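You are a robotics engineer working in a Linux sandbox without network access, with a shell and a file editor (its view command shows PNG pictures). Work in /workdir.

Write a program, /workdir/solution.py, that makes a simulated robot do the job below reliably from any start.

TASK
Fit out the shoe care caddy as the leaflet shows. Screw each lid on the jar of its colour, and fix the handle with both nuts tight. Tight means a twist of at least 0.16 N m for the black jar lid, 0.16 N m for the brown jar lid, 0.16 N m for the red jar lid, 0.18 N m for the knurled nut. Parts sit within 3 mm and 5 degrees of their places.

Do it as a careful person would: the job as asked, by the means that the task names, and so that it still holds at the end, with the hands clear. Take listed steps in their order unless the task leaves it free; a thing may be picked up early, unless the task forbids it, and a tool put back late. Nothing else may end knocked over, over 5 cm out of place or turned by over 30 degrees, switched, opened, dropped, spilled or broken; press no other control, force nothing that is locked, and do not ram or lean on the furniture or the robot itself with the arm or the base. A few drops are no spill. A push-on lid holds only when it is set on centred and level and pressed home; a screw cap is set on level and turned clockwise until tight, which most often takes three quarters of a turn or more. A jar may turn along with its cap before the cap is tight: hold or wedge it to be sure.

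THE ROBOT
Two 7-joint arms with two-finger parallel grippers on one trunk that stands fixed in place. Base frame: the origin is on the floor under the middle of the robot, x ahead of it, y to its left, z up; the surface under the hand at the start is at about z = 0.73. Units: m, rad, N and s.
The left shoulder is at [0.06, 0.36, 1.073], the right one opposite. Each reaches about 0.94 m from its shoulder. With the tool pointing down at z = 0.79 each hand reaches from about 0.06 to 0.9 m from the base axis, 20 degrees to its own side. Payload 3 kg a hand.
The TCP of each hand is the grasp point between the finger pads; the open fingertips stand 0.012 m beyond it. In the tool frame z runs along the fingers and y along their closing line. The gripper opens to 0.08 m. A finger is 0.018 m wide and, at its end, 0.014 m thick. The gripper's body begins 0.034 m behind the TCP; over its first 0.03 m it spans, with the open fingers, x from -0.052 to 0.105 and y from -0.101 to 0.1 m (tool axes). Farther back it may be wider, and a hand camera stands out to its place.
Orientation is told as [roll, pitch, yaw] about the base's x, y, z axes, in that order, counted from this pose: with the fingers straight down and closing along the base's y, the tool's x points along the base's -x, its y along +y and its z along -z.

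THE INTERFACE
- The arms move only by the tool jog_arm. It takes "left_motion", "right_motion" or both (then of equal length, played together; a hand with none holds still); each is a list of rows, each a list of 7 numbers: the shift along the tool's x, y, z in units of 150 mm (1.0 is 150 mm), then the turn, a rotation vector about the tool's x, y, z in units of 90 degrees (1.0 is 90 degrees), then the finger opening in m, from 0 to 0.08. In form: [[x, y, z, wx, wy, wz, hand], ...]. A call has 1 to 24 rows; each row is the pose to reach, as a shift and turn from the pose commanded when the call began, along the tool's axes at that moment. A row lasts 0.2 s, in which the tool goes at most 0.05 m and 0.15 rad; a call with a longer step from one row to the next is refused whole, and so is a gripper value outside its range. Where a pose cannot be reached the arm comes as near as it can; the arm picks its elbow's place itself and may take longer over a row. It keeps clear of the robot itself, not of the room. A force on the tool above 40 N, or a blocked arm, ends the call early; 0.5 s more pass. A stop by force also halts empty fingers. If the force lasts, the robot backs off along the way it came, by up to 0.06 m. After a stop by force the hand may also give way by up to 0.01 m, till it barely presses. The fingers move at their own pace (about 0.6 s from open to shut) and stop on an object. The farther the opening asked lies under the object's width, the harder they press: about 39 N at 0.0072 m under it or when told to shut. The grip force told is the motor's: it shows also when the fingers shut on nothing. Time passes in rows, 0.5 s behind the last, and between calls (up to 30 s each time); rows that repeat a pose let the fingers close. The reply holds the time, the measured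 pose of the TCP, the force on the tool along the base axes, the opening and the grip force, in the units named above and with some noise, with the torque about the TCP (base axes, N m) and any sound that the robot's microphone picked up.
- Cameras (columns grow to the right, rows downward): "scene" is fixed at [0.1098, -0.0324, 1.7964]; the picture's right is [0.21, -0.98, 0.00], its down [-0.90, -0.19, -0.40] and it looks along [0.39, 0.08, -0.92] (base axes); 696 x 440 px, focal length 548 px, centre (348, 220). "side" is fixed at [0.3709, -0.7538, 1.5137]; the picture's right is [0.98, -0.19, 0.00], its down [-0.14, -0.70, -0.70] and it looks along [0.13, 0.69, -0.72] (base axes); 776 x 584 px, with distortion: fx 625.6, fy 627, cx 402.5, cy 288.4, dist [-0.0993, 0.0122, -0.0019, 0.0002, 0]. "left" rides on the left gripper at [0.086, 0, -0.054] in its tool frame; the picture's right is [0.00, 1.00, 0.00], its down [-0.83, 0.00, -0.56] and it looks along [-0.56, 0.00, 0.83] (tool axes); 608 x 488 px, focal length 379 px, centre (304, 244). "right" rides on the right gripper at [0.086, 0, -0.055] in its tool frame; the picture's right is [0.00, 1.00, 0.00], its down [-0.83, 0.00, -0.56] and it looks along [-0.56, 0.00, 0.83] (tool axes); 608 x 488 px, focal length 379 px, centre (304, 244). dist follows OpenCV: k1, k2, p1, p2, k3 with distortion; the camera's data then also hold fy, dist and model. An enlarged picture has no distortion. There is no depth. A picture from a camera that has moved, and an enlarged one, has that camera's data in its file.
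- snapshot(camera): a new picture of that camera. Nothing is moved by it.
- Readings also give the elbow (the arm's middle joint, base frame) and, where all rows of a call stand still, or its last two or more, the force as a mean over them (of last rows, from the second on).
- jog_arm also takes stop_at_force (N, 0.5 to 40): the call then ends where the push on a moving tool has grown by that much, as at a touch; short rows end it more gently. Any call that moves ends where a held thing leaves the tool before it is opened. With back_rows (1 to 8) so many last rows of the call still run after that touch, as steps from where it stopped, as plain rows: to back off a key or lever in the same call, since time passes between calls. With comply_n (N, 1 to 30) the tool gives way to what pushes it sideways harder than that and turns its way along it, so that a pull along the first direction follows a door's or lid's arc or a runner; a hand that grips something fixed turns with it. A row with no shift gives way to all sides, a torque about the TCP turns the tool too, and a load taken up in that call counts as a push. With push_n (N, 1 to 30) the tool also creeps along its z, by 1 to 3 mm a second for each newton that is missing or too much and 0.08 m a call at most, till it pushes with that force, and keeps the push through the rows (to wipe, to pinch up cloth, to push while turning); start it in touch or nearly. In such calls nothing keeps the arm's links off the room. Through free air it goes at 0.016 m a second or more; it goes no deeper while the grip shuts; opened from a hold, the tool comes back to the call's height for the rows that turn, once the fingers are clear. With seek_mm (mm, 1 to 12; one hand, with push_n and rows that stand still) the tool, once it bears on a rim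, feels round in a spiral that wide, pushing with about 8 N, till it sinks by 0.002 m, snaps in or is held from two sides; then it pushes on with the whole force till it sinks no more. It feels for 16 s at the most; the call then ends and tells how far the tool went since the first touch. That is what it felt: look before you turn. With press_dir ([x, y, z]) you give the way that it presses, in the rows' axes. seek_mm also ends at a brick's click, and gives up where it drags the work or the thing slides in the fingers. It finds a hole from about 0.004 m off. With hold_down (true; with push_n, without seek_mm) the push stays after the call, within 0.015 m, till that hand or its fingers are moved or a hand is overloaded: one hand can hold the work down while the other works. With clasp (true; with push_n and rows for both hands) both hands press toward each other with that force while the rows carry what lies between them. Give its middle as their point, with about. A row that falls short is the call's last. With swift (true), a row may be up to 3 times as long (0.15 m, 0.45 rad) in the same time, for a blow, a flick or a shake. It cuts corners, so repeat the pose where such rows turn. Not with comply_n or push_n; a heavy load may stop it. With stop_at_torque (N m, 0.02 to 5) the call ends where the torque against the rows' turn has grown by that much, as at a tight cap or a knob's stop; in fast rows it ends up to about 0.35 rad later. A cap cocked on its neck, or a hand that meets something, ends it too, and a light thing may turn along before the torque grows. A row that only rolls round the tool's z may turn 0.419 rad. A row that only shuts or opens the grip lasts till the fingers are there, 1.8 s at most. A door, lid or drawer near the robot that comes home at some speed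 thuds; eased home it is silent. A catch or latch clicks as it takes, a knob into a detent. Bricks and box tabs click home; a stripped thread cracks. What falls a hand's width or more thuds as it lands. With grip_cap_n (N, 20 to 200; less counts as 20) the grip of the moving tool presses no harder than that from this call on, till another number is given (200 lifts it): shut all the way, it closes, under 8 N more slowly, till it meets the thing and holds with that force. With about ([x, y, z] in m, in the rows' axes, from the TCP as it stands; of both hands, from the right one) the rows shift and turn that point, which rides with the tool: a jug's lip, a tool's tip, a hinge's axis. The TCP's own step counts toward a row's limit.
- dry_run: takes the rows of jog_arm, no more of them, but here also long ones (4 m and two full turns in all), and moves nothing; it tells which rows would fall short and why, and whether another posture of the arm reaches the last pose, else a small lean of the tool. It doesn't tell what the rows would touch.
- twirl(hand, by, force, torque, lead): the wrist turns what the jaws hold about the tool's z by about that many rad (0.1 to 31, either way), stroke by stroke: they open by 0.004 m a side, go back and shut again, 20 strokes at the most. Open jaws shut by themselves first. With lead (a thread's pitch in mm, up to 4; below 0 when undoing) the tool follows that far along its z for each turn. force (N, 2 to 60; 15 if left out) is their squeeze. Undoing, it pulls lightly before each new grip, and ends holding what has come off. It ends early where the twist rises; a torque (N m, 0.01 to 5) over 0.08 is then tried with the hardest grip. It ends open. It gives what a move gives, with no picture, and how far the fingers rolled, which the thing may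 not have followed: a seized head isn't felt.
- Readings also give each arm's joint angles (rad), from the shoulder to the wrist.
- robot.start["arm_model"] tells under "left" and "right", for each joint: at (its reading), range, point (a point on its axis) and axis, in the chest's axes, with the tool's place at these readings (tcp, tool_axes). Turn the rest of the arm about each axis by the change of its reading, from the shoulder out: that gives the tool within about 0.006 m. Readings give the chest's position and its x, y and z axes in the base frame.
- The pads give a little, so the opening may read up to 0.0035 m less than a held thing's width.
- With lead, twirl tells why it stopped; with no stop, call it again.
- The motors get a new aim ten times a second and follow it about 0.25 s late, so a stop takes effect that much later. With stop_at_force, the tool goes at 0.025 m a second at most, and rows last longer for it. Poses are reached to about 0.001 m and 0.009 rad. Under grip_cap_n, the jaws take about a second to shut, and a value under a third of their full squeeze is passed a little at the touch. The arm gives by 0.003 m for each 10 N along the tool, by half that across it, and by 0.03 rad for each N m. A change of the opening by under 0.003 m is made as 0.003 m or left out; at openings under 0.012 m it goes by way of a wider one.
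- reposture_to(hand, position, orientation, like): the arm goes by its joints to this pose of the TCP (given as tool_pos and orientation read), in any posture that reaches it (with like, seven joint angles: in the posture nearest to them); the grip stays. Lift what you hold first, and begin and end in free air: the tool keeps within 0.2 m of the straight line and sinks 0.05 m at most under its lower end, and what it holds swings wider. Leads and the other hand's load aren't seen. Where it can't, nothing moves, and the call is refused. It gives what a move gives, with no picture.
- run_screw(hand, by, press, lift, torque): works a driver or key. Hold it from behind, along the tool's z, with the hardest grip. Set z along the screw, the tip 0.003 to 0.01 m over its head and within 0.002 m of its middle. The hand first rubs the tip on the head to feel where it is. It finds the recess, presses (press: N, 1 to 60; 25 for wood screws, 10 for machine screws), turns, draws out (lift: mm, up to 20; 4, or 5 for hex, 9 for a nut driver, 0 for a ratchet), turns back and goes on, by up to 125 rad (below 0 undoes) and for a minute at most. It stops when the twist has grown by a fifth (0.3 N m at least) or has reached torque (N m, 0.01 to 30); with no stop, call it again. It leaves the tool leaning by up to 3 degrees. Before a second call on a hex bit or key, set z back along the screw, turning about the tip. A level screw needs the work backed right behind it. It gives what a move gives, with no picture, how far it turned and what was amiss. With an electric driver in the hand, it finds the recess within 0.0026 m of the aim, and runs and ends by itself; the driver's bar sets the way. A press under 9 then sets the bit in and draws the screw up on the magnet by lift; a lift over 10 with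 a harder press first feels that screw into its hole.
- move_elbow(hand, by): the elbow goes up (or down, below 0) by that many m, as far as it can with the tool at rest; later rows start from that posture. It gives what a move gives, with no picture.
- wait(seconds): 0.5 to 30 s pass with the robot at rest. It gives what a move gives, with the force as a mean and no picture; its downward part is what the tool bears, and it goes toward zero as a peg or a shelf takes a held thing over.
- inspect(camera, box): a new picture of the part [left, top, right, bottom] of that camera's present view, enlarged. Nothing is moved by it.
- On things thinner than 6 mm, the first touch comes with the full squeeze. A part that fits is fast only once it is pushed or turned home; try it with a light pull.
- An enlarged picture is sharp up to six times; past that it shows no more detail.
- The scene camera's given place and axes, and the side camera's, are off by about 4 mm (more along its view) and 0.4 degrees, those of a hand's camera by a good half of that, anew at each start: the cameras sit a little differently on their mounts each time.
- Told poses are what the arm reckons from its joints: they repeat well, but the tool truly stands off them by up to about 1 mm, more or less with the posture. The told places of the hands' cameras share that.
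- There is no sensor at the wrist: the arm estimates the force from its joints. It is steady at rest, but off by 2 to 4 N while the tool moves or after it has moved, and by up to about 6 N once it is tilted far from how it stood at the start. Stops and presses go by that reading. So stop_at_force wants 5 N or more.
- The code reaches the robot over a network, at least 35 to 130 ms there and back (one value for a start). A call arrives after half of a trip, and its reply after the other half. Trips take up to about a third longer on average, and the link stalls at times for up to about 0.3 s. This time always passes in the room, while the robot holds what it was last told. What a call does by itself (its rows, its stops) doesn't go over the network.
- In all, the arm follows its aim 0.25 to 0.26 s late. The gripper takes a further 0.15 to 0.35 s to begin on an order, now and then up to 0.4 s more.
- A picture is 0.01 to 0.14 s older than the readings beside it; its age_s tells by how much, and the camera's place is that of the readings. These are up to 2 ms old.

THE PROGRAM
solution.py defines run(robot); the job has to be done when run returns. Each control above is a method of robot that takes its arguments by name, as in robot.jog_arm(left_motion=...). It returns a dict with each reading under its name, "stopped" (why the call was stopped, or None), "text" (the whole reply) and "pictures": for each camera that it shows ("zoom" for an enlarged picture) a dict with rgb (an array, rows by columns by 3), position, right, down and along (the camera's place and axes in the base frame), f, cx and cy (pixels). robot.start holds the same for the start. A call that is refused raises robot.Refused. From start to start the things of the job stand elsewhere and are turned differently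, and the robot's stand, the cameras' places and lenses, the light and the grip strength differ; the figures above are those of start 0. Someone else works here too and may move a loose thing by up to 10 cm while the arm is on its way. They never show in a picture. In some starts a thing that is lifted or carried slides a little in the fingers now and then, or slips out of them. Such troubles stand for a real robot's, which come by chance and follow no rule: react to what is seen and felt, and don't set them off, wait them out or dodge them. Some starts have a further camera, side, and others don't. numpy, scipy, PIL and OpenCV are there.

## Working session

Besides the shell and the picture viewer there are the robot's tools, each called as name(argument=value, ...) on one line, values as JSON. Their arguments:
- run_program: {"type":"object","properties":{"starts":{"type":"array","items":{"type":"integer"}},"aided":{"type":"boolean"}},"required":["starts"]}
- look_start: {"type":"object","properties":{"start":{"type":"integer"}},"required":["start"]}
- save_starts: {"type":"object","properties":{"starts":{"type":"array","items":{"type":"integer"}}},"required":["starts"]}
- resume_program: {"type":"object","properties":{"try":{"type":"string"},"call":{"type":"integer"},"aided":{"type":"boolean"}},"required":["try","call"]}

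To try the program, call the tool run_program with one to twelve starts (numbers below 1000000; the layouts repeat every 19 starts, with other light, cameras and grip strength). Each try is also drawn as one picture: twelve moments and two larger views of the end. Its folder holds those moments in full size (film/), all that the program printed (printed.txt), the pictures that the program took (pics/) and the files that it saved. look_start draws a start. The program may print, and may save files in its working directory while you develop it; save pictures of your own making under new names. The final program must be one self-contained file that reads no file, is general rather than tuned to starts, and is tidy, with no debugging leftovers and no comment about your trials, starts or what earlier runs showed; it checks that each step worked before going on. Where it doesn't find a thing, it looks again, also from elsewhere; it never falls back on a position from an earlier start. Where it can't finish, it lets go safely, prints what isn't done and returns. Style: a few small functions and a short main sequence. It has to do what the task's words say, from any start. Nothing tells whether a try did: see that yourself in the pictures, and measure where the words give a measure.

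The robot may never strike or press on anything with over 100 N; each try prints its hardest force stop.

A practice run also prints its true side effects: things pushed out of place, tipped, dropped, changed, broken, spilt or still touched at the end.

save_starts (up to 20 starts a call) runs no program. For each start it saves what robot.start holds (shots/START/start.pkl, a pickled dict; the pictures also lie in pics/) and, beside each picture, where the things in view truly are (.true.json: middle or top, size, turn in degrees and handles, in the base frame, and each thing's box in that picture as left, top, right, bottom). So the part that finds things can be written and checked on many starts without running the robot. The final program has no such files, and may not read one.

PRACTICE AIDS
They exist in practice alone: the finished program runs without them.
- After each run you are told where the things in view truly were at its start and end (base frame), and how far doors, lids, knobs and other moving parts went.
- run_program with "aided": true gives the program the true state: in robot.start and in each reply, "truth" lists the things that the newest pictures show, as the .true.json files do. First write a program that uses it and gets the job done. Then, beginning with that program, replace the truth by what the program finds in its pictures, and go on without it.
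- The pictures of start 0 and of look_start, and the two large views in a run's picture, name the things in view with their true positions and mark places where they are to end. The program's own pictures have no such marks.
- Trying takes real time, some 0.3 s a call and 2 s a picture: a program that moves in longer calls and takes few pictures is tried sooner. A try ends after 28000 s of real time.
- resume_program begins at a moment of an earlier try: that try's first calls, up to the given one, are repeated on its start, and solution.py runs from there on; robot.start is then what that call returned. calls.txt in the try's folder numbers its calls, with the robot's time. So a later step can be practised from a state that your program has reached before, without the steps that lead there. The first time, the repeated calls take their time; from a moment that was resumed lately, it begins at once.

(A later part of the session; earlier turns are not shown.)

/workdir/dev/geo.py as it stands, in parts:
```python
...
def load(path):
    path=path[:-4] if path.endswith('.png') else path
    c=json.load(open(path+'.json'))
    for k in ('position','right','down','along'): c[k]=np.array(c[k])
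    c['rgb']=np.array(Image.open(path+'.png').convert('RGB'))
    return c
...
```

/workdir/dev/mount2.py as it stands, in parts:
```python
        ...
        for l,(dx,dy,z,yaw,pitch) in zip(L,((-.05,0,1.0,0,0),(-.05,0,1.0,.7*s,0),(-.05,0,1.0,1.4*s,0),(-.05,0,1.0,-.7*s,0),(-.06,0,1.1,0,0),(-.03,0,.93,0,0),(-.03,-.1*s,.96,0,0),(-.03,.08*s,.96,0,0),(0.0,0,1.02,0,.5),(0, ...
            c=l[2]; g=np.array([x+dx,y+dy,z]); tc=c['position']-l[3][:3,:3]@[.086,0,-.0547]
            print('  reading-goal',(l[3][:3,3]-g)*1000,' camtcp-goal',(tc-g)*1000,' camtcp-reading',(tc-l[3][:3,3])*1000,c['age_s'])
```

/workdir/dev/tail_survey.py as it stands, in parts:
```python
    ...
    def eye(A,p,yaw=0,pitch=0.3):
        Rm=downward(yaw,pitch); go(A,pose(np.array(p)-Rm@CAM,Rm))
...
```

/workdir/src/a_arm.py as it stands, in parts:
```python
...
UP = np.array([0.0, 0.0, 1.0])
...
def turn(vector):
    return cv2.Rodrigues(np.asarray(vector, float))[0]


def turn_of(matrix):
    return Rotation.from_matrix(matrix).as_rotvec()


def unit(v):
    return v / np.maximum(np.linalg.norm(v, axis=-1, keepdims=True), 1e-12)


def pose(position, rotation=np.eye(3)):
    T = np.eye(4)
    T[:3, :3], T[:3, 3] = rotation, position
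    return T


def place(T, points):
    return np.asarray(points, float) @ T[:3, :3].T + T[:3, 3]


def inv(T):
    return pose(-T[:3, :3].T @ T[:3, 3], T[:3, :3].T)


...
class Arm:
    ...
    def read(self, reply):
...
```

View /workdir/pics/a.png

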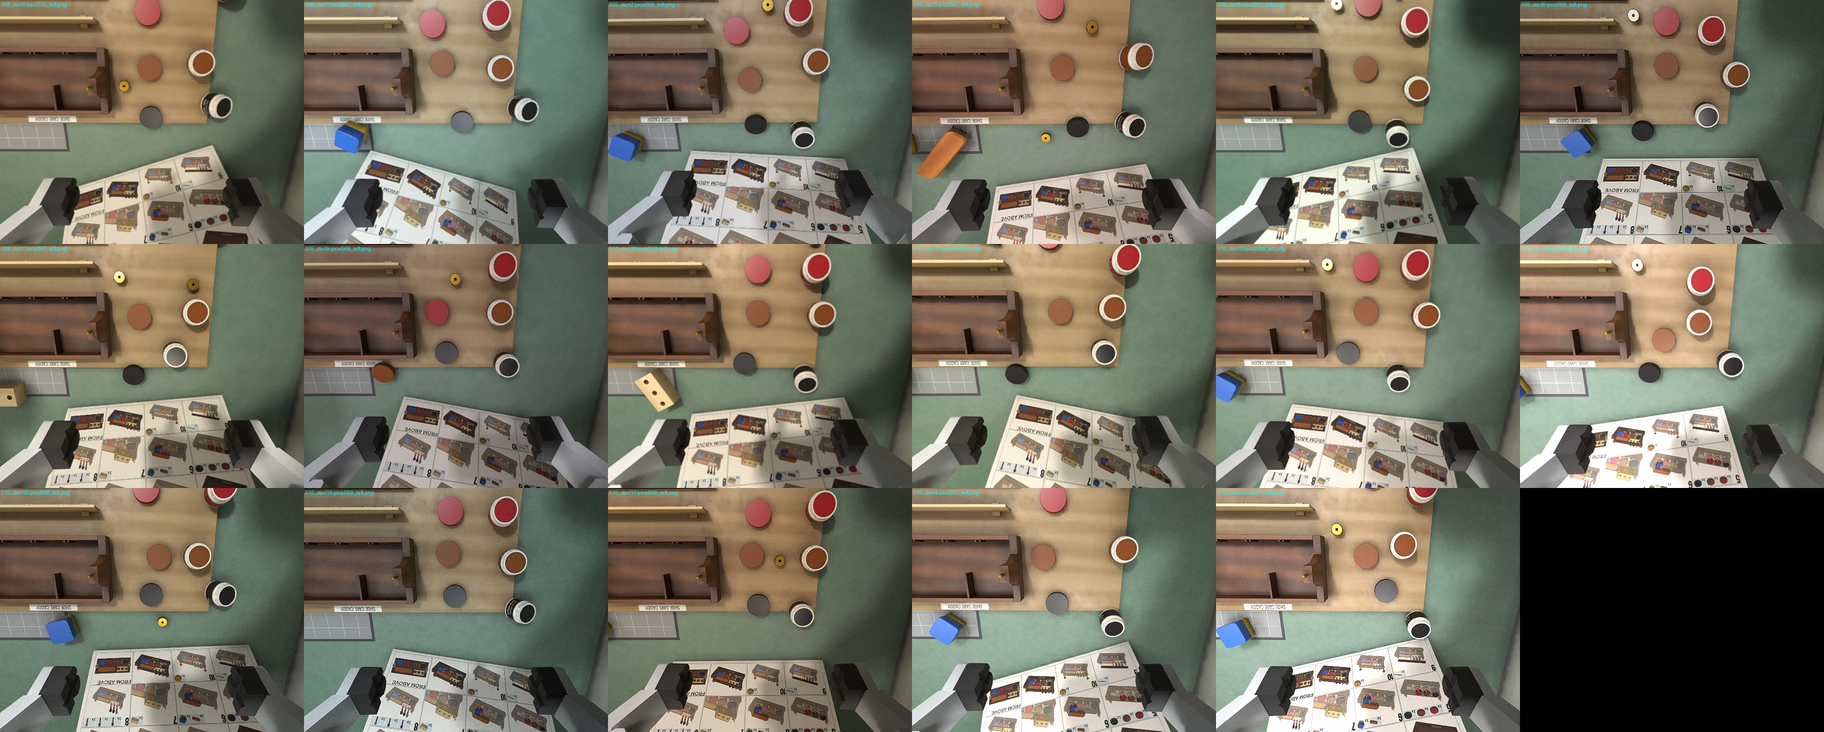

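```bash
cd /workdir && cat > src/b_shapes.py <<'EOF'


# ---------------------------------------------------------------- shapes (mm in, metres out)

def outline(length, width, radius=0.0):
    """A rectangle with rounded corners, anticlockwise; with the full radius, a circle."""
    count = 1 if radius == 0 else 12 if radius > 20 else 8 if radius > 5 else 4
    angles = (np.arange(4 * count) + 0.5) * np.pi / (2 * count)
    ways = np.c_[np.cos(angles), np.sin(angles)]
    return np.sign(ways) * [length / 2 - radius, width / 2 - radius] + ways * radius / np.cos(np.pi / (4 * count))


def disc(diameter):
    return outline(diameter, diameter, diameter / 2)


def at_height(points, z, at=(0, 0)):
    return np.c_[points + at, np.full(len(points), z)] / 1000


class Solid:
    """A convex body between a lower and an upper outline."""

    def __init__(self, low, high):
        after = np.roll(np.arange(len(low)), -1)
        sides = unit(np.cross(low[after] - low, high - low))
        top = unit(np.cross(low, low[after]).sum(0))
        self.corners = np.vstack([low, high])
        self.normals = np.vstack([sides, top, -top])
        self.offsets = (self.corners @ self.normals.T).max(0)
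        self.middle = self.corners.mean(0)
        self.radius = np.linalg.norm(self.corners - self.middle, axis=1).max()
        self.edges = [edge for i, j in enumerate(after) for edge in (
            (low[i], low[j], sides[i], -top), (high[i], high[j], sides[i], top), (low[j], high[j], sides[i], sides[j]))]

    def distance(self, points):
        return (points @ self.normals.T - self.offsets).max(-1)

    def hides(self, points, eye):
        depth = points @ self.normals.T - self.offsets + 0.0002
        slope = (eye - points) @ self.normals.T
        cross = -depth / np.where(np.abs(slope) < 1e-9, 1e-9, slope)
        enter, leave = np.where(slope < -1e-9, cross, 0).max(1), np.where(slope >= -1e-9, cross, 1).min(1)
        return np.maximum(enter, 0) < np.minimum(leave, 1)


def prism(low, z0, z1, at=(0, 0), high=None):
    return Solid(at_height(low, z0, at), at_height(low if high is None else high, z1, at))


def box(x0, x1, y0, y1, z0, z1):
    return prism(outline(abs(x1 - x0), abs(y1 - y0)), z0, z1, ((x0 + x1) / 2, (y0 + y1) / 2))


def ring(points, z, at=(0, 0), facing=1):
    """A line drawn on a face that looks up (1), down (-1) or outwards (0)."""
    corners = at_height(points, z, at)
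    ends = np.roll(corners, -1, 0)
    normals = unit(np.cross(ends - corners, UP)) if facing == 0 else np.tile(UP * facing, (len(corners), 1))
    return list(zip(corners, ends, normals, normals))


class Shape:
    """Solids and the points along their edges. `plain` solids hide and obstruct, but show no clean edge."""

    def __init__(self, solids, rings=(), plain=(), spacing=0.003):
        self.solids = [*solids, *plain]
        rows = []
        for owner, edges in [(solid, solid.edges) for solid in self.solids] + [(None, line) for line in rings]:
            for a, b, one, other in edges:
                count = max(1, round(np.linalg.norm(b - a) / spacing))
                points = a + (np.arange(count)[:, None] + 0.5) / count * (b - a)
                clean = np.full(count, owner not in plain and np.linalg.norm(b - a) > 0.0005)
                for solid in solids:
                    clean &= (solid.distance(points) > 0.00005) | (solid is owner) | (owner is None)
                rows.append(np.c_[points, np.tile(np.r_[unit(b - a), one, other], (count, 1)), clean])
        rows = np.vstack(rows)
        corners = np.vstack([solid.corners for solid in self.solids])
        self.cloud = np.vstack([corners, rows[np.unique((rows[:, :3] / 0.004).round(), axis=0, return_index=True)[1], :3]])
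        self.points, self.tangents, self.one, self.other = np.split(rows[rows[:, 12] > 0, :12], 4, axis=1)
        self.sharp = np.sum(self.one * self.other, 1) < 0.85
        self.sharp |= np.all(self.one == self.other, 1)
        self.low, self.high = corners.min(0), corners.max(0)
        self.middle = (self.low + self.high) / 2
        self.radius = np.linalg.norm(corners - self.middle, axis=1).max()

    def distance(self, points):
        return np.min([solid.distance(points) for solid in self.solids], 0)

    def hides(self, points, eye):
        hidden = np.zeros(len(points), bool)
        rays = unit(points - eye)
        for solid in self.solids:
            near = ~hidden & (np.linalg.norm(np.cross(rays, solid.middle - eye), axis=1) < solid.radius)
            hidden[near] = solid.hides(points[near], eye)
        return hidden

    def contour(self, eye):
        """Indices of the edge points that show from a place given in the shape's own frame."""
        one, other = (np.sum(normals * (eye - self.points), 1) > 0 for normals in (self.one, self.other))
        index = np.flatnonzero((one != other) | (one & self.sharp))
        return index[~self.hides(self.points[index], eye)]
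EOF
cat > src/d_vision.py <<'EOF'


# ---------------------------------------------------------------- seeing

class View:
    """A picture with the pose of its camera; `screens` are shapes with poses that may hide things in it."""

    def __init__(self, picture, correction=np.eye(4), screens=()):
        axes = Rotation.from_matrix(np.c_[picture["right"], picture["down"], picture["along"]]).as_matrix()
        self.told = pose(picture["position"], axes)
        self.T = self.told @ correction
        self.f, self.centre = picture["f"], np.array([picture["cx"], picture["cy"]]) - 0.5
        self.size = np.array(picture["rgb"].shape[1::-1])
        self.levels = [cv2.GaussianBlur(picture["rgb"].astype(np.float32), (0, 0), 0.7)]
        self.screens = list(screens)

    def pixels(self, points):
        local = place(inv(self.T), points)
        return self.centre + self.f * local[..., :2] / np.maximum(local[..., 2:], 1e-4)

    def sample(self, pixels, level=0):
        while len(self.levels) <= level:
            self.levels.append(cv2.pyrDown(self.levels[-1]))
        grid = np.clip(pixels / 2 ** level, -9, 9999).reshape(len(pixels), -1, 2).astype(np.float32)
        values = cv2.remap(self.levels[level], grid, None, cv2.INTER_CUBIC, borderMode=cv2.BORDER_REPLICATE)
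        return values.reshape(*pixels.shape[:-1], 3)

    def shows(self, points, others=()):
        pixels = self.pixels(points)
        seen = np.all((pixels > 4) & (pixels < self.size - 5), 1)
        for shape, T in [*self.screens, *others]:
            seen[seen] = ~shape.hides(place(inv(T), points[seen]), place(inv(T), self.T[:3, 3]))
        return seen

    def edges(self, points, tangents, reach):
        """Look across predicted edges, about `reach` metres far, for the picture's own.

        Gives for each the plane through the camera and the edge found (its normal in the camera's axes),
        how plain that edge is (0 to 1) and how many pixels away it lies."""
        pixels = self.pixels(points)
        along = unit(self.pixels(points + 1e-4 * tangents) - pixels)
        across = along[:, ::-1] * [-1, 1]
        span = max(reach * self.f / np.median(place(inv(self.T), points)[:, 2]), 1.2)
        level = int(np.clip(np.log2(span / 3), 0, 4))
        step = 2 ** level * (0.5 if span < 4 else 1)
        offsets = np.arange(-np.ceil(1.6 * span / step) - 2, np.ceil(1.6 * span / step) + 3) * step
        beside = np.array([-2, -1, 0, 1, 2]) * 2 ** level * 1.2
        values = self.sample(pixels[:, None, None] + offsets[:, None, None] * across[:, None, None]
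                             + beside[:, None] * along[:, None, None], level)
        profile = values.mean(2)
        slope = np.linalg.norm(profile[:, 2:] - profile[:, :-2], axis=2) * 2 ** level / (2 * step)
        askew = np.linalg.norm(values[:, 2:-2, 3:].mean(2) - values[:, 2:-2, :2].mean(2), axis=2) / 3.6
        before, peak, after, offsets = slope[:, :-2], slope[:, 1:-1], slope[:, 2:], offsets[2:-2]
        plain = peak ** 2 / (peak ** 2 + 4 * askew ** 2 + 3.0 ** 2) * (peak >= before) * (peak >= after)
        plain *= np.sqrt(peak / (peak.max(1, keepdims=True) + 1e-6))
        pick = np.arange(len(points)), np.argmax(plain * np.exp(-0.5 * (offsets / span) ** 2), 1)
        bend = np.minimum(before[pick] - 2 * peak[pick] + after[pick], -1e-6)
        away = offsets[pick[1]] + step * np.clip(0.5 * (before[pick] - after[pick]) / bend, -1, 1)
        found = (pixels + away[:, None] * across - self.centre) / self.f
        return np.c_[across, -np.sum(across * found, 1)], plain[pick], away


def observe(shape, T, view, reach, others=()):
    """Edge points of a shape (in its own frame) and what the view shows for them; None if hardly any is in view."""
    index = shape.contour(place(inv(T), view.T[:3, 3]))
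    index = index[view.shows(place(T, shape.points[index]), others)]
    if len(index) < 6:
        return None
    return shape.points[index], *view.edges(place(T, shape.points[index]), shape.tangents[index] @ T[:3, :3].T, reach)


def twist(T, step):
    """The pose shifted and turned about its own origin, along the base axes."""
    return pose(T[:3, 3] + step[:3], turn(step[3:]) @ T[:3, :3])


def fit(shape, guess, views, reach=0.004, spread=(0.01, 0.2), others=()):
    """The pose near `guess` at which the shape's edges lie on those in the views, and the share of them that do.

    `spread` tells how far off the guess may be in place and in turn (two numbers, or six)."""
    T, share = guess, 0.0
    stiffness = 1 / np.repeat(spread, 6 // len(spread)) ** 2
    for reach in np.geomspace(reach, 0.0004, 3 + int(1.5 * np.log2(reach / 0.0004))):
        seen = [(view, observe(shape, T, view, reach, others)) for view in views]
        seen = [(view, *found) for view, found in seen if found]
        if not seen:
            return T, 0.0
        points = np.vstack([found[1] for found in seen])
        planes = np.vstack([found[2] @ found[0].T[:3, :3].T for found in seen])
        plain = np.hstack([found[3] for found in seen])
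        eyes = np.vstack([np.tile(found[0].T[:3, 3], (len(found[1]), 1)) for found in seen])
        pixel = np.hstack([place(inv(found[0].T) @ T, found[1])[:, 2] / found[0].f for found in seen])
        noise = np.hypot(0.5 * pixel, 0.00012)
        for _ in range(4):
            lever = points @ T[:3, :3].T
            miss = np.sum(planes * (lever + T[:3, 3] - eyes), 1)
            slopes = np.c_[planes, np.cross(lever, planes)]
            weight = plain / (1 + (miss / np.maximum(0.6 * reach, 1.5 * noise)) ** 2) ** 2 / np.maximum(noise, reach / 2) ** 2 / 4
            gone = np.r_[T[:3, 3] - guess[:3, 3], turn_of(T[:3, :3] @ guess[:3, :3].T)]
            T = twist(T, -np.linalg.solve(slopes.T @ (slopes * weight[:, None]) + np.diag(stiffness),
                                          slopes.T @ (weight * miss) + stiffness * gone))
        share = np.mean(np.minimum(1.5 * plain, 1) * np.exp(-0.5 * (miss / (2 * noise)) ** 2))
    return T, share
EOF
cat > dev/lab.py <<'EOF'
import glob, json, pickle, os, sys, time
from PIL import Image
for _f in sorted(glob.glob('/workdir/src/*.py')): exec(compile(open(_f).read(),_f,'exec'))
np.set_printoptions(precision=4,suppress=True,linewidth=170)
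def loadpic(path):
    path=path[:-4] if path.endswith('.png') else path
    c=json.load(open(path+'.json')); c['rgb']=np.array(Image.open(path+'.png').convert('RGB')); return c
def survey(s):
    d=glob.glob(f'/workdir/runs/0*_start{s}/survey.pkl')
    if not d: return None
    log=pickle.load(open(d[0],'rb'))
    for l in log: l[2]['rgb']=cv2.imdecode(l[2]['rgb'],1)
    return log
def draw(view,items,scale=1.5,gamma=0.7,color=(0,255,255),others=()):
    im=cv2.resize(view.levels[0],None,fx=scale,fy=scale,interpolation=cv2.INTER_CUBIC); im=(255*(np.clip(im,0,255)/255.)**gamma).astype(np.uint8)
    for shape,T in items:
        i=shape.contour(place(inv(T),view.T[:3,3])); P=place(T,shape.points[i]); P=P[view.shows(P,others)]
        for u,v in (view.pixels(P)+.5)*scale-.5: cv2.circle(im,(int(u*16),int(v*16)),14,color,-1,cv2.LINE_AA,4)
    return im
def tile(ims,cols,out):
    h=max(i.shape[0] for i in ims); w=max(i.shape[1] for i in ims); W=np.zeros((h*((len(ims)+cols-1)//cols),w*cols,3),np.uint8)
    for k,i in enumerate(ims): W[h*(k//cols):h*(k//cols)+i.shape[0],w*(k%cols):w*(k%cols)+i.shape[1]]=i
    Image.fromarray(W).save(out)
EOF
cat > src/c_parts.py <<'EOF'


def caddy_shape():
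    """Origin under its middle, x to the back, y to the left."""
    solids, plain = [box(7.3, 62.5, 30.5, 35.5, 8, 39.5)], [box(-71.5, 71.5, -151.5, 151.5, 0, 8)]
    for side in (-1, 1):
        end = (0, side * 143.5)
        solids += [box(side * 62.5, side * 71.5, -135.5, 135.5, 0, 40), prism(outline(143, 16), 0, 40, end),
                   prism(outline(66, 16), 40, 82, end, outline(36, 16)), prism(outline(36, 16), 82, 118, end, outline(30, 16)),
                   prism(disc(6), 118, 143, end)]
        solids += [box(x - 1.5, x + 1.5, side * 131.5, side * 135.5, 8, 38) for x in (-0.2, 8.6)]
    solids += [box(-62.5, -58.5, y + rib - 1.5, y + rib + 1.5, 8, 38) for y in (-69, 0, 69) for rib in (-4.4, 4.4)]
    return Shape(solids, plain=plain, spacing=0.004)


CADDY = caddy_shape()
LONG = Shape([prism(outline(5, 270), 0, 44)]
             + [box(-6.5, -2.5, y + rib - 1.5, y + rib + 1.5, 0, 30) for y in (-69, 0, 69) for rib in (-4.4, 4.4)])
SHORT = Shape([prism(outline(63, 5), 0, 44)], spacing=0.002)
JAR = Shape([prism(disc(55), 0, 36), prism(disc(49), 36, 50)], [ring(disc(43), 50)])
LID = Shape([prism(disc(56), 0, 14)])
SPONGE = Shape([prism(outline(56, 56, 10), 0, 48)], [ring(outline(56, 56, 10), 24, facing=0)])
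BRUSH = Shape([prism(outline(48, 156, 18), 22, 40), prism(outline(48, 156, 18), 40, 45, high=outline(38, 146, 13))],
              [ring(outline(48, 156, 18), 40, facing=0)], [prism(outline(38, 140, 10), 0, 22)])
BLOCK = Shape([prism(outline(48, 94), 0, 44)], [ring(disc(13), 44, (0, y)) for y in (-33, 0, 33)])
DAUBER = Shape([prism(disc(12), 0, 66), prism(disc(23), 66, 74)], plain=[prism(disc(22), 74, 96)], spacing=0.002)
HANDLE = Shape([prism(outline(26, 311), 0, 14)], [ring(disc(8), 14, (0, y)) for y in (-143.5, 143.5)])
NUT = Shape([prism(disc(26), 0, 10), prism(disc(26), 10, 12, high=disc(22))], [ring(disc(6), 12)], spacing=0.002)
EOF
cat > dev/dims.py <<'EOF'
from lab import *
e=np.load('/workdir/dev/e_right0.npy'); E={'right':pose(e[:3],turn(e[3:]))}
e=pickle.load(open('/workdir/dev/e_cal.pkl','rb'))[0,'left']; E['left']=pose(e[:3],turn(e[3:]))
def V(n):
    f=glob.glob(f'/workdir/runs/004_start0/pics/{n:03d}_*.png')[0]; return View(loadpic(f),E['left' if 88<n<145 else 'right'])
def Z(x,y,z,yaw=0): return pose([x,y,z],turn(UP*np.radians(yaw)))
J={'caddy':(CADDY,Z(.568,-.009,.741),(4,5,9,10,13,14,17,18,28,29)),'short':(SHORT,Z(.473,-.256,.741),(47,51,54)),'dauber':(DAUBER,Z(.388,-.289,.741),(37,40,44)),'block':(BLOCK,Z(.558,-.254,.741),(58,61,64)),'brush':(BRUSH,Z(.591,-.391,.741,95),(68,71,74)),'sponge':(SPONGE,Z(.724,-.301,.73,131),(78,81,85)),'jar':(JAR,Z(.527,.347,.741),(90,93,97)),'lid':(LID,Z(.538,.236,.741),(100,104,107)),'nut':(NUT,None,(111,114))}
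if __name__=='__main__':
    ims=[]
    for k in sys.argv[2:]:
        sh,T,ns=J[k]; vs=[V(n) for n in ns]
        if T is None:
            v=vs[0]; d=v.T[:3,:3]@np.r_[(np.array([200,268])-v.centre)/v.f,1]; T=pose(v.T[:3,3]+d*(.753-v.T[2,3])/d[2]-[0,0,.012])
        t=time.time(); T,s=fit(sh,T,vs,0.003,(.005,.005,.005,.01,.01,.1)); print(k,T[:3,3],turn_of(T[:3,:3]),round(s,2),round(time.time()-t,2))
        ims+=[draw(v,[(sh,T)],float(sys.argv[1])) for v in (vs[:3] if k!='caddy' else [vs[i] for i in (0,1,2,5,8,9)])]
    tile(ims,3,'/workdir/pics/a.png')
EOF
cd dev && python3 dims.py 1 jar lid dauber
```

```text
jar [0.5287 0.3471 0.7417] [ 0.0027 -0.0085  0.0218] 0.69 0.06
lid [0.5392 0.2357 0.7414] [-0.0072  0.0124  0.0741] 0.61 0.03
dauber [ 0.389  -0.2882  0.7417] [ 0.0008 -0.0032 -0.0045] 0.53 0.03
```

View /workdir/pics/a.png

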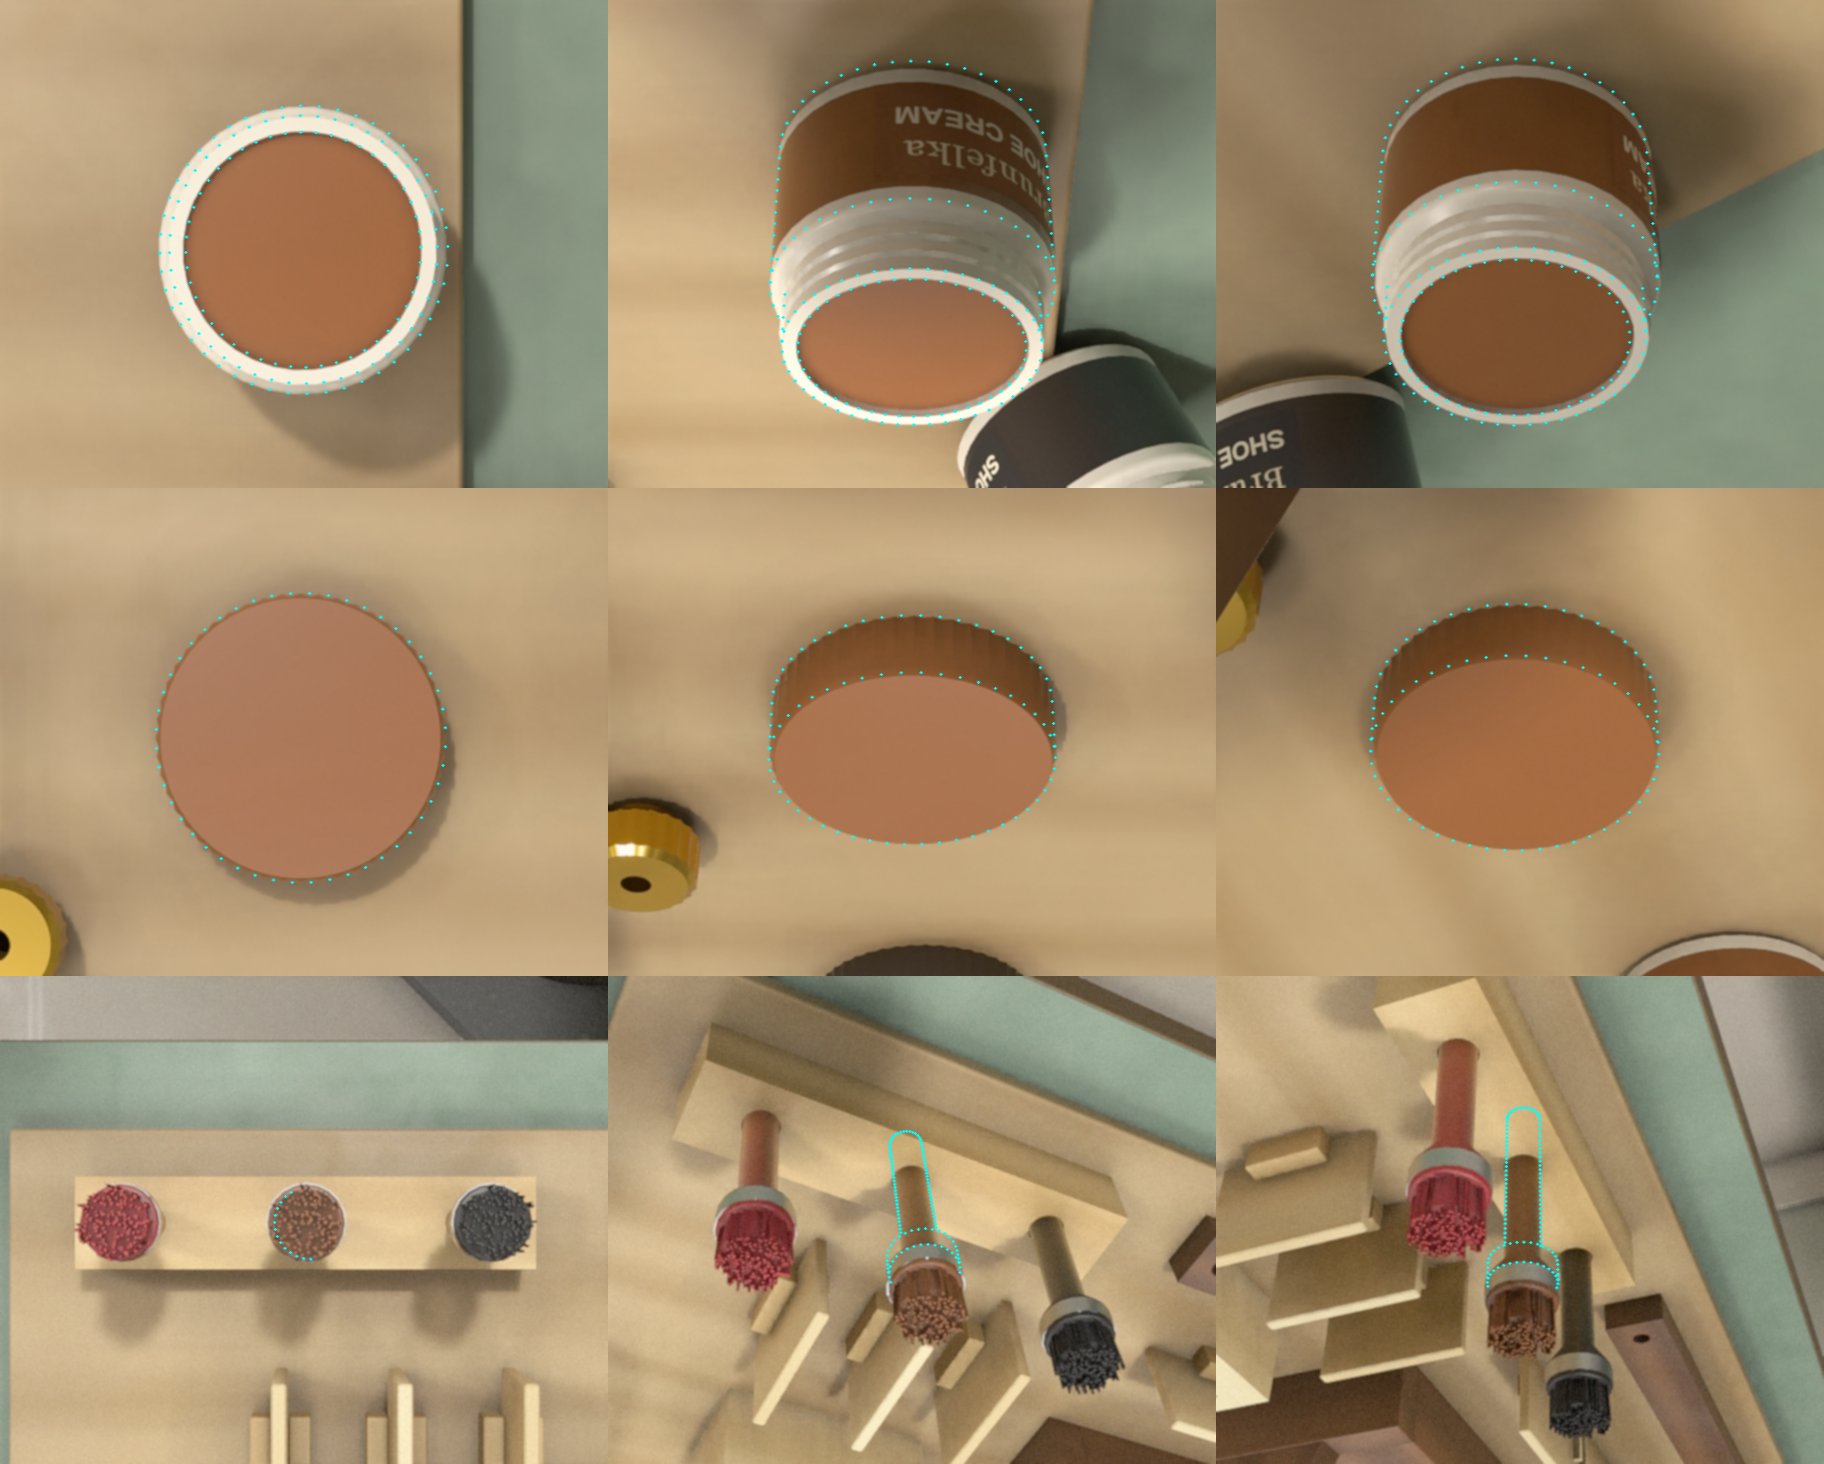

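```bash
cd /workdir/dev && cat > dims2.py <<'EOF'
from dims import *
def tune(name,make,par,T,ns,spread=(.005,.005,.005,.003,.003,.1),others=(),wide=3.0):
    vs=[V(n) if isinstance(n,int) else n for n in ns]; sh=make(**par); T,s=fit(sh,T,vs,0.002,spread,others); T0=T
    def score(p,T,sig):
        sh=make(**p); tot=0;n=0
        for v in vs:
            o=observe(sh,T,v,max(sig,.0004),others)
            if o: d=o[3]*place(inv(v.T)@T,o[0])[:,2]/v.f; tot+=np.sum(o[2]*np.exp(-.5*(d/sig)**2)); n+=len(d)
        return tot/n
    for rng,sig in ((wide,.0004),(1.0,.0003),(.4,.0002),(.2,.0002)):
        for k in par:
            c=par[k]+np.linspace(-rng,rng,9)*(1); par[k]=round(float(c[np.argmax([score({**par,k:x},T,sig) for x in c])]),2)
        T,s=fit(make(**par),T,vs,0.0008,spread,others)
    print(name,par,T[:3,3],round(s,2)); return [draw(v,[(make(**par),T)],1,others=others) for v in vs[:3]]
def jar(D,f,l0,l1,N,I): return Shape([prism(disc(D),f,36),prism(disc(N),36,50)],[ring(disc(I),50),ring(disc(D),l0,facing=0),ring(disc(D),l1,facing=0)])
def lid(D,B): return Shape([prism(disc(B),0,14,high=disc(D))])
def nut(D,c,t,h,H): return Shape([prism(disc(D),c,H-c),prism(disc(D),H-c,H,high=disc(t))],[ring(disc(h),H)],spacing=.002)
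def dauber(S,F,f0,f1): return Shape([prism(disc(S),22,f0-3),prism(disc(F),f0,f1)],plain=[prism(disc(20),f1,96)],spacing=.002)
def block(a,b,h,p): return Shape([prism(outline(a,b),0,44)],[ring(disc(h),44,(0,y)) for y in (-p,0,p)])
def sponge(a,r,m): return Shape([prism(outline(a,a,r),0,48)],[ring(outline(a,a,r),m,facing=0)])
def brush(a,b,r,z0,z1,a2,b2,r2): return Shape([prism(outline(a,b,r),z0,z1),prism(outline(a,b,r),z1,45,high=outline(a2,b2,r2))],[ring(outline(a,b,r),z1,facing=0)],[prism(outline(38,140,10),0,z0)])
def short(a,b): return Shape([prism(outline(a,b),0,44)],spacing=.002)
if __name__=='__main__':
    ims=[]
    tune('jar',jar,dict(D=55,f=1.5,l0=4,l1=32,N=49,I=43),J['jar'][1],J['jar'][2])
    tune('lid',lid,dict(D=55,B=56),J['lid'][1],J['lid'][2])
    v=V(111); d=v.T[:3,:3]@np.r_[(np.array([200,268])-v.centre)/v.f,1]; T=pose(v.T[:3,3]+d*(.753-v.T[2,3])/d[2]-[0,0,.012])
    ims+=tune('nut',nut,dict(D=25,c=1.5,t=22,h=6.5,H=12),T,(111,114,114),wide=1.5)
    ims+=tune('dauber',dauber,dict(S=12,F=23,f0=71,f1=77),J['dauber'][1],J['dauber'][2])[1:]
    tune('block',block,dict(a=48,b=94,h=13,p=33),J['block'][1],J['block'][2],wide=1)
    ims+=tune('sponge',sponge,dict(a=56,r=10,m=24),J['sponge'][1],J['sponge'][2])[1:2]
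    ims+=tune('brush',brush,dict(a=48,b=156,r=18,z0=22,z1=40,a2=38,b2=146,r2=13),J['brush'][1],J['brush'][2])
    tune('short',short,dict(a=63,b=5),J['short'][1],J['short'][2],wide=.5)
    tile(ims,3,'/workdir/pics/a.png')
EOF
time python3 dims2.py
```

```text
jar {'D': 54.75, 'f': 2.15, 'l0': 2.15, 'l1': 32.75, 'N': 49.0, 'I': 43.6} [0.5284 0.347  0.7417] 0.77
lid {'D': 54.05, 'B': 55.35} [0.5392 0.2359 0.7417] 0.85
nut {'D': 25.58, 'c': 1.02, 't': 22.33, 'h': 6.6, 'H': 11.95} [0.5794 0.1767 0.7426] 0.49
dauber {'S': 12.25, 'F': 23.85, 'f0': 72.55, 'f1': 77.15} [ 0.3888 -0.2885  0.739 ] 0.61
block {'a': 50.3, 'b': 95.1, 'h': 13.2, 'p': 34.15} [ 0.5587 -0.2542  0.7424] 0.67
sponge {'a': 58.15, 'r': 8.85, 'm': 22.5} [ 0.725  -0.3012  0.731 ] 0.7Traceback (most recent call last):
  File "/workdir/dev/dims2.py", line 32, in <module>
    ims+=tune('brush',brush,dict(a=48,b=156,r=18,z0=22,z1=40,a2=38,b2=146,r2=13),J['brush'][1],J['brush'][2])
         ~~~~^^^^^^^^^^^^^^^^^^^^^^^^^^^^^^^^^^^^^^^^^^^^^^^^^^^^^^^^^^^^^^^^^^^^^^^^^^^^^^^^^^^^^^^^^^^^^^^^
  File "/workdir/dev/dims2.py", line 12, in tune
    c=par[k]+np.linspace(-rng,rng,9)*(1); par[k]=round(float(c[np.argmax([score({**par,k:x},T,sig) for x in c])]),2)
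                                                                          ~~~~~^^^^^^^^^^^^^^^^^^^
  File "/workdir/dev/dims2.py", line 5, in score
    sh=make(**p); tot=0;n=0
  File "/workdir/dev/dims2.py", line 21, in brush
    def brush(a,b,r,z0,z1,a2,b2,r2): return Shape([prism(outline(a,b,r),z0,z1),prism(outline(a,b,r),z1,45,high=outline(a2,b2,r2))],[ring(outline(a,b,r),z1,facing=0)],[prism(outline(38,140,10),0,z0)])
                                                                               ~~~~~^^^^^^^^^^^^^^^^^^^^^^^^^^^^^^^^^^^^^^^^^^^^^
  File "/workdir/src/b_shapes.py", line 48, in prism
    return Solid(at_height(low, z0, at), at_height(low if high is None else high, z1, at))
  File "/workdir/src/b_shapes.py", line 26, in __init__
    sides = unit(np.cross(low[after] - low, high - low))
                                            ~~~~~^~~~~
ValueError: operands could not be broadcast together with shapes (32,3) (48,3) 

real	0m17.377s
user	0m17.465s
sys	0m0.087s
```

View /workdir/pics/a.png

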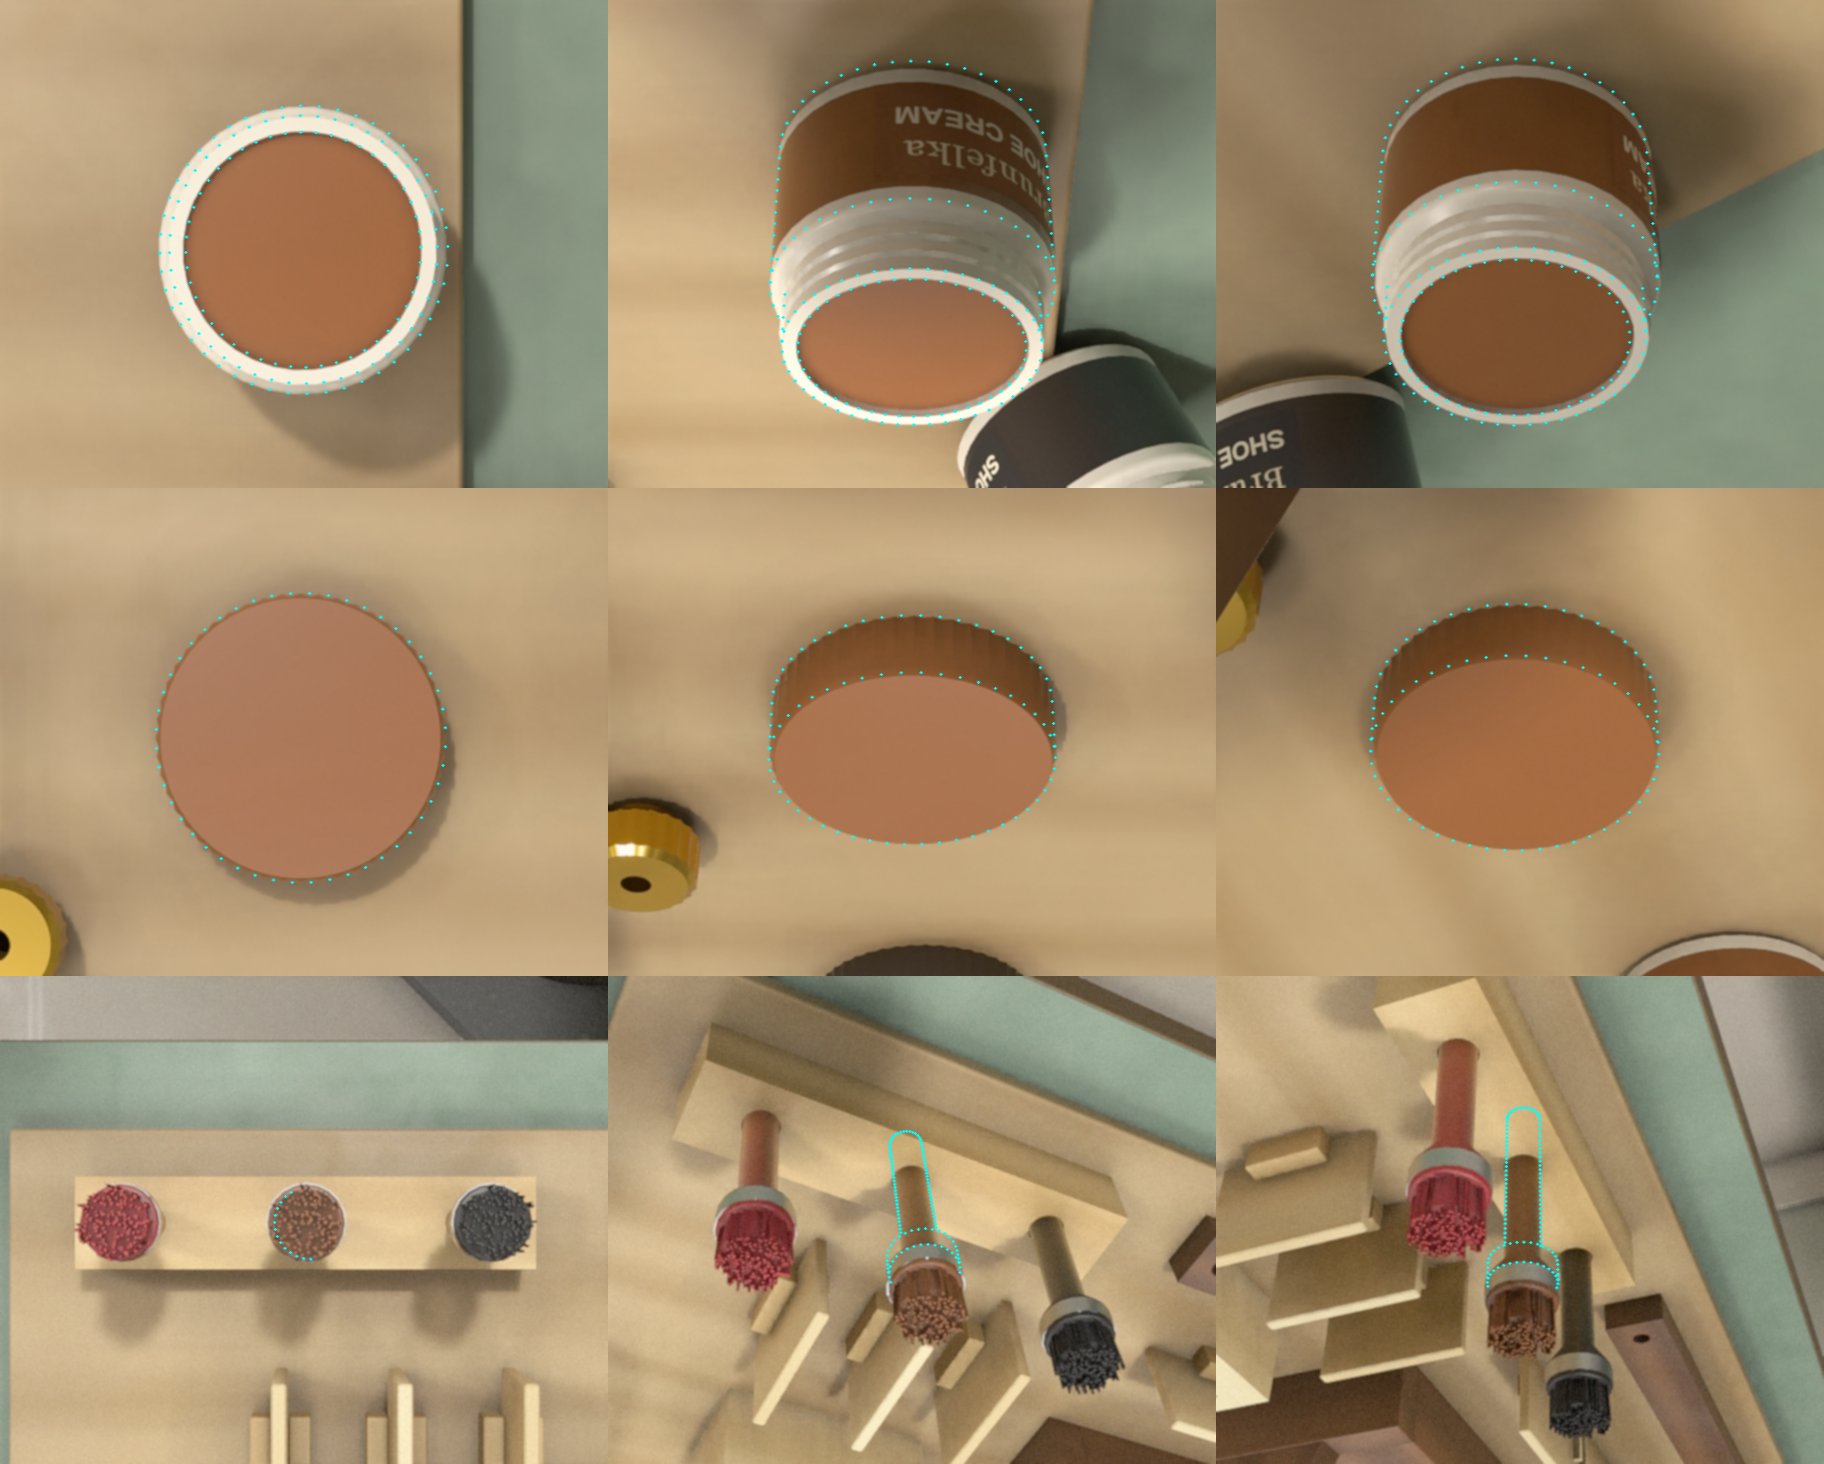

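```bash
cd /workdir/dev && python3 - <<'EOF'
t=open('/workdir/src/b_shapes.py').read()
t=t.replace("count = 1 if radius == 0 else 12 if radius > 20 else 8 if radius > 5 else 4","count = 1 if radius == 0 else 12 if radius > 23 else 8 if radius > 7 else 4")
open('/workdir/src/b_shapes.py','w').write(t)
t=open('dims2.py').read()
t=t.replace("r=18,z0=22,z1=40,a2=38,b2=146,r2=13","r=18,z0=22,z1=40,a2=38,b2=146,r2=14").replace("    tune('jar'","    #").replace("    tune('lid'","    #")
t=t.replace("    tune('block',block,dict(a=48,b=94,h=13,p=33),J['block'][1],J['block'][2],wide=1)","    ims+=tune('block',block,dict(a=50,b=96,h=13,p=34),J['block'][1],J['block'][2],wide=1)[:1]").replace("(111,114,114),wide=1.5)","(111,114),wide=1.5)")
t=t.replace("tile(ims,3,'/workdir/pics/a.png')","tile([cv2.resize(i,None,fx=.8,fy=.8,interpolation=cv2.INTER_AREA) for i in ims],3,'/workdir/pics/a.png')")
open('dims2.py','w').write(t)
EOF
python3 dims2.py
```

```text
nut {'D': 25.58, 'c': 1.17, 't': 22.28, 'h': 6.65, 'H': 12.1} [0.5794 0.1767 0.7425] 0.59
dauber {'S': 12.15, 'F': 23.8, 'f0': 74.8, 'f1': 77.0} [ 0.3888 -0.2885  0.7392] 0.67
block {'a': 50.3, 'b': 97.4, 'h': 13.25, 'p': 34.25} [ 0.5586 -0.2541  0.7423] 0.75
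sponge {'a': 58.15, 'r': 8.85, 'm': 22.5} [ 0.725  -0.3012  0.731 ] 0.7
brush {'a': 48.0, 'b': 156.05, 'r': 18.4, 'z0': 22.0, 'z1': 42.1, 'a2': 33.4, 'b2': 141.4, 'r2': 9.4} [ 0.5882 -0.3902  0.7413] 0.55
short {'a': 63.07, 'b': 5.38} [ 0.4728 -0.2562  0.742 ] 0.72
```

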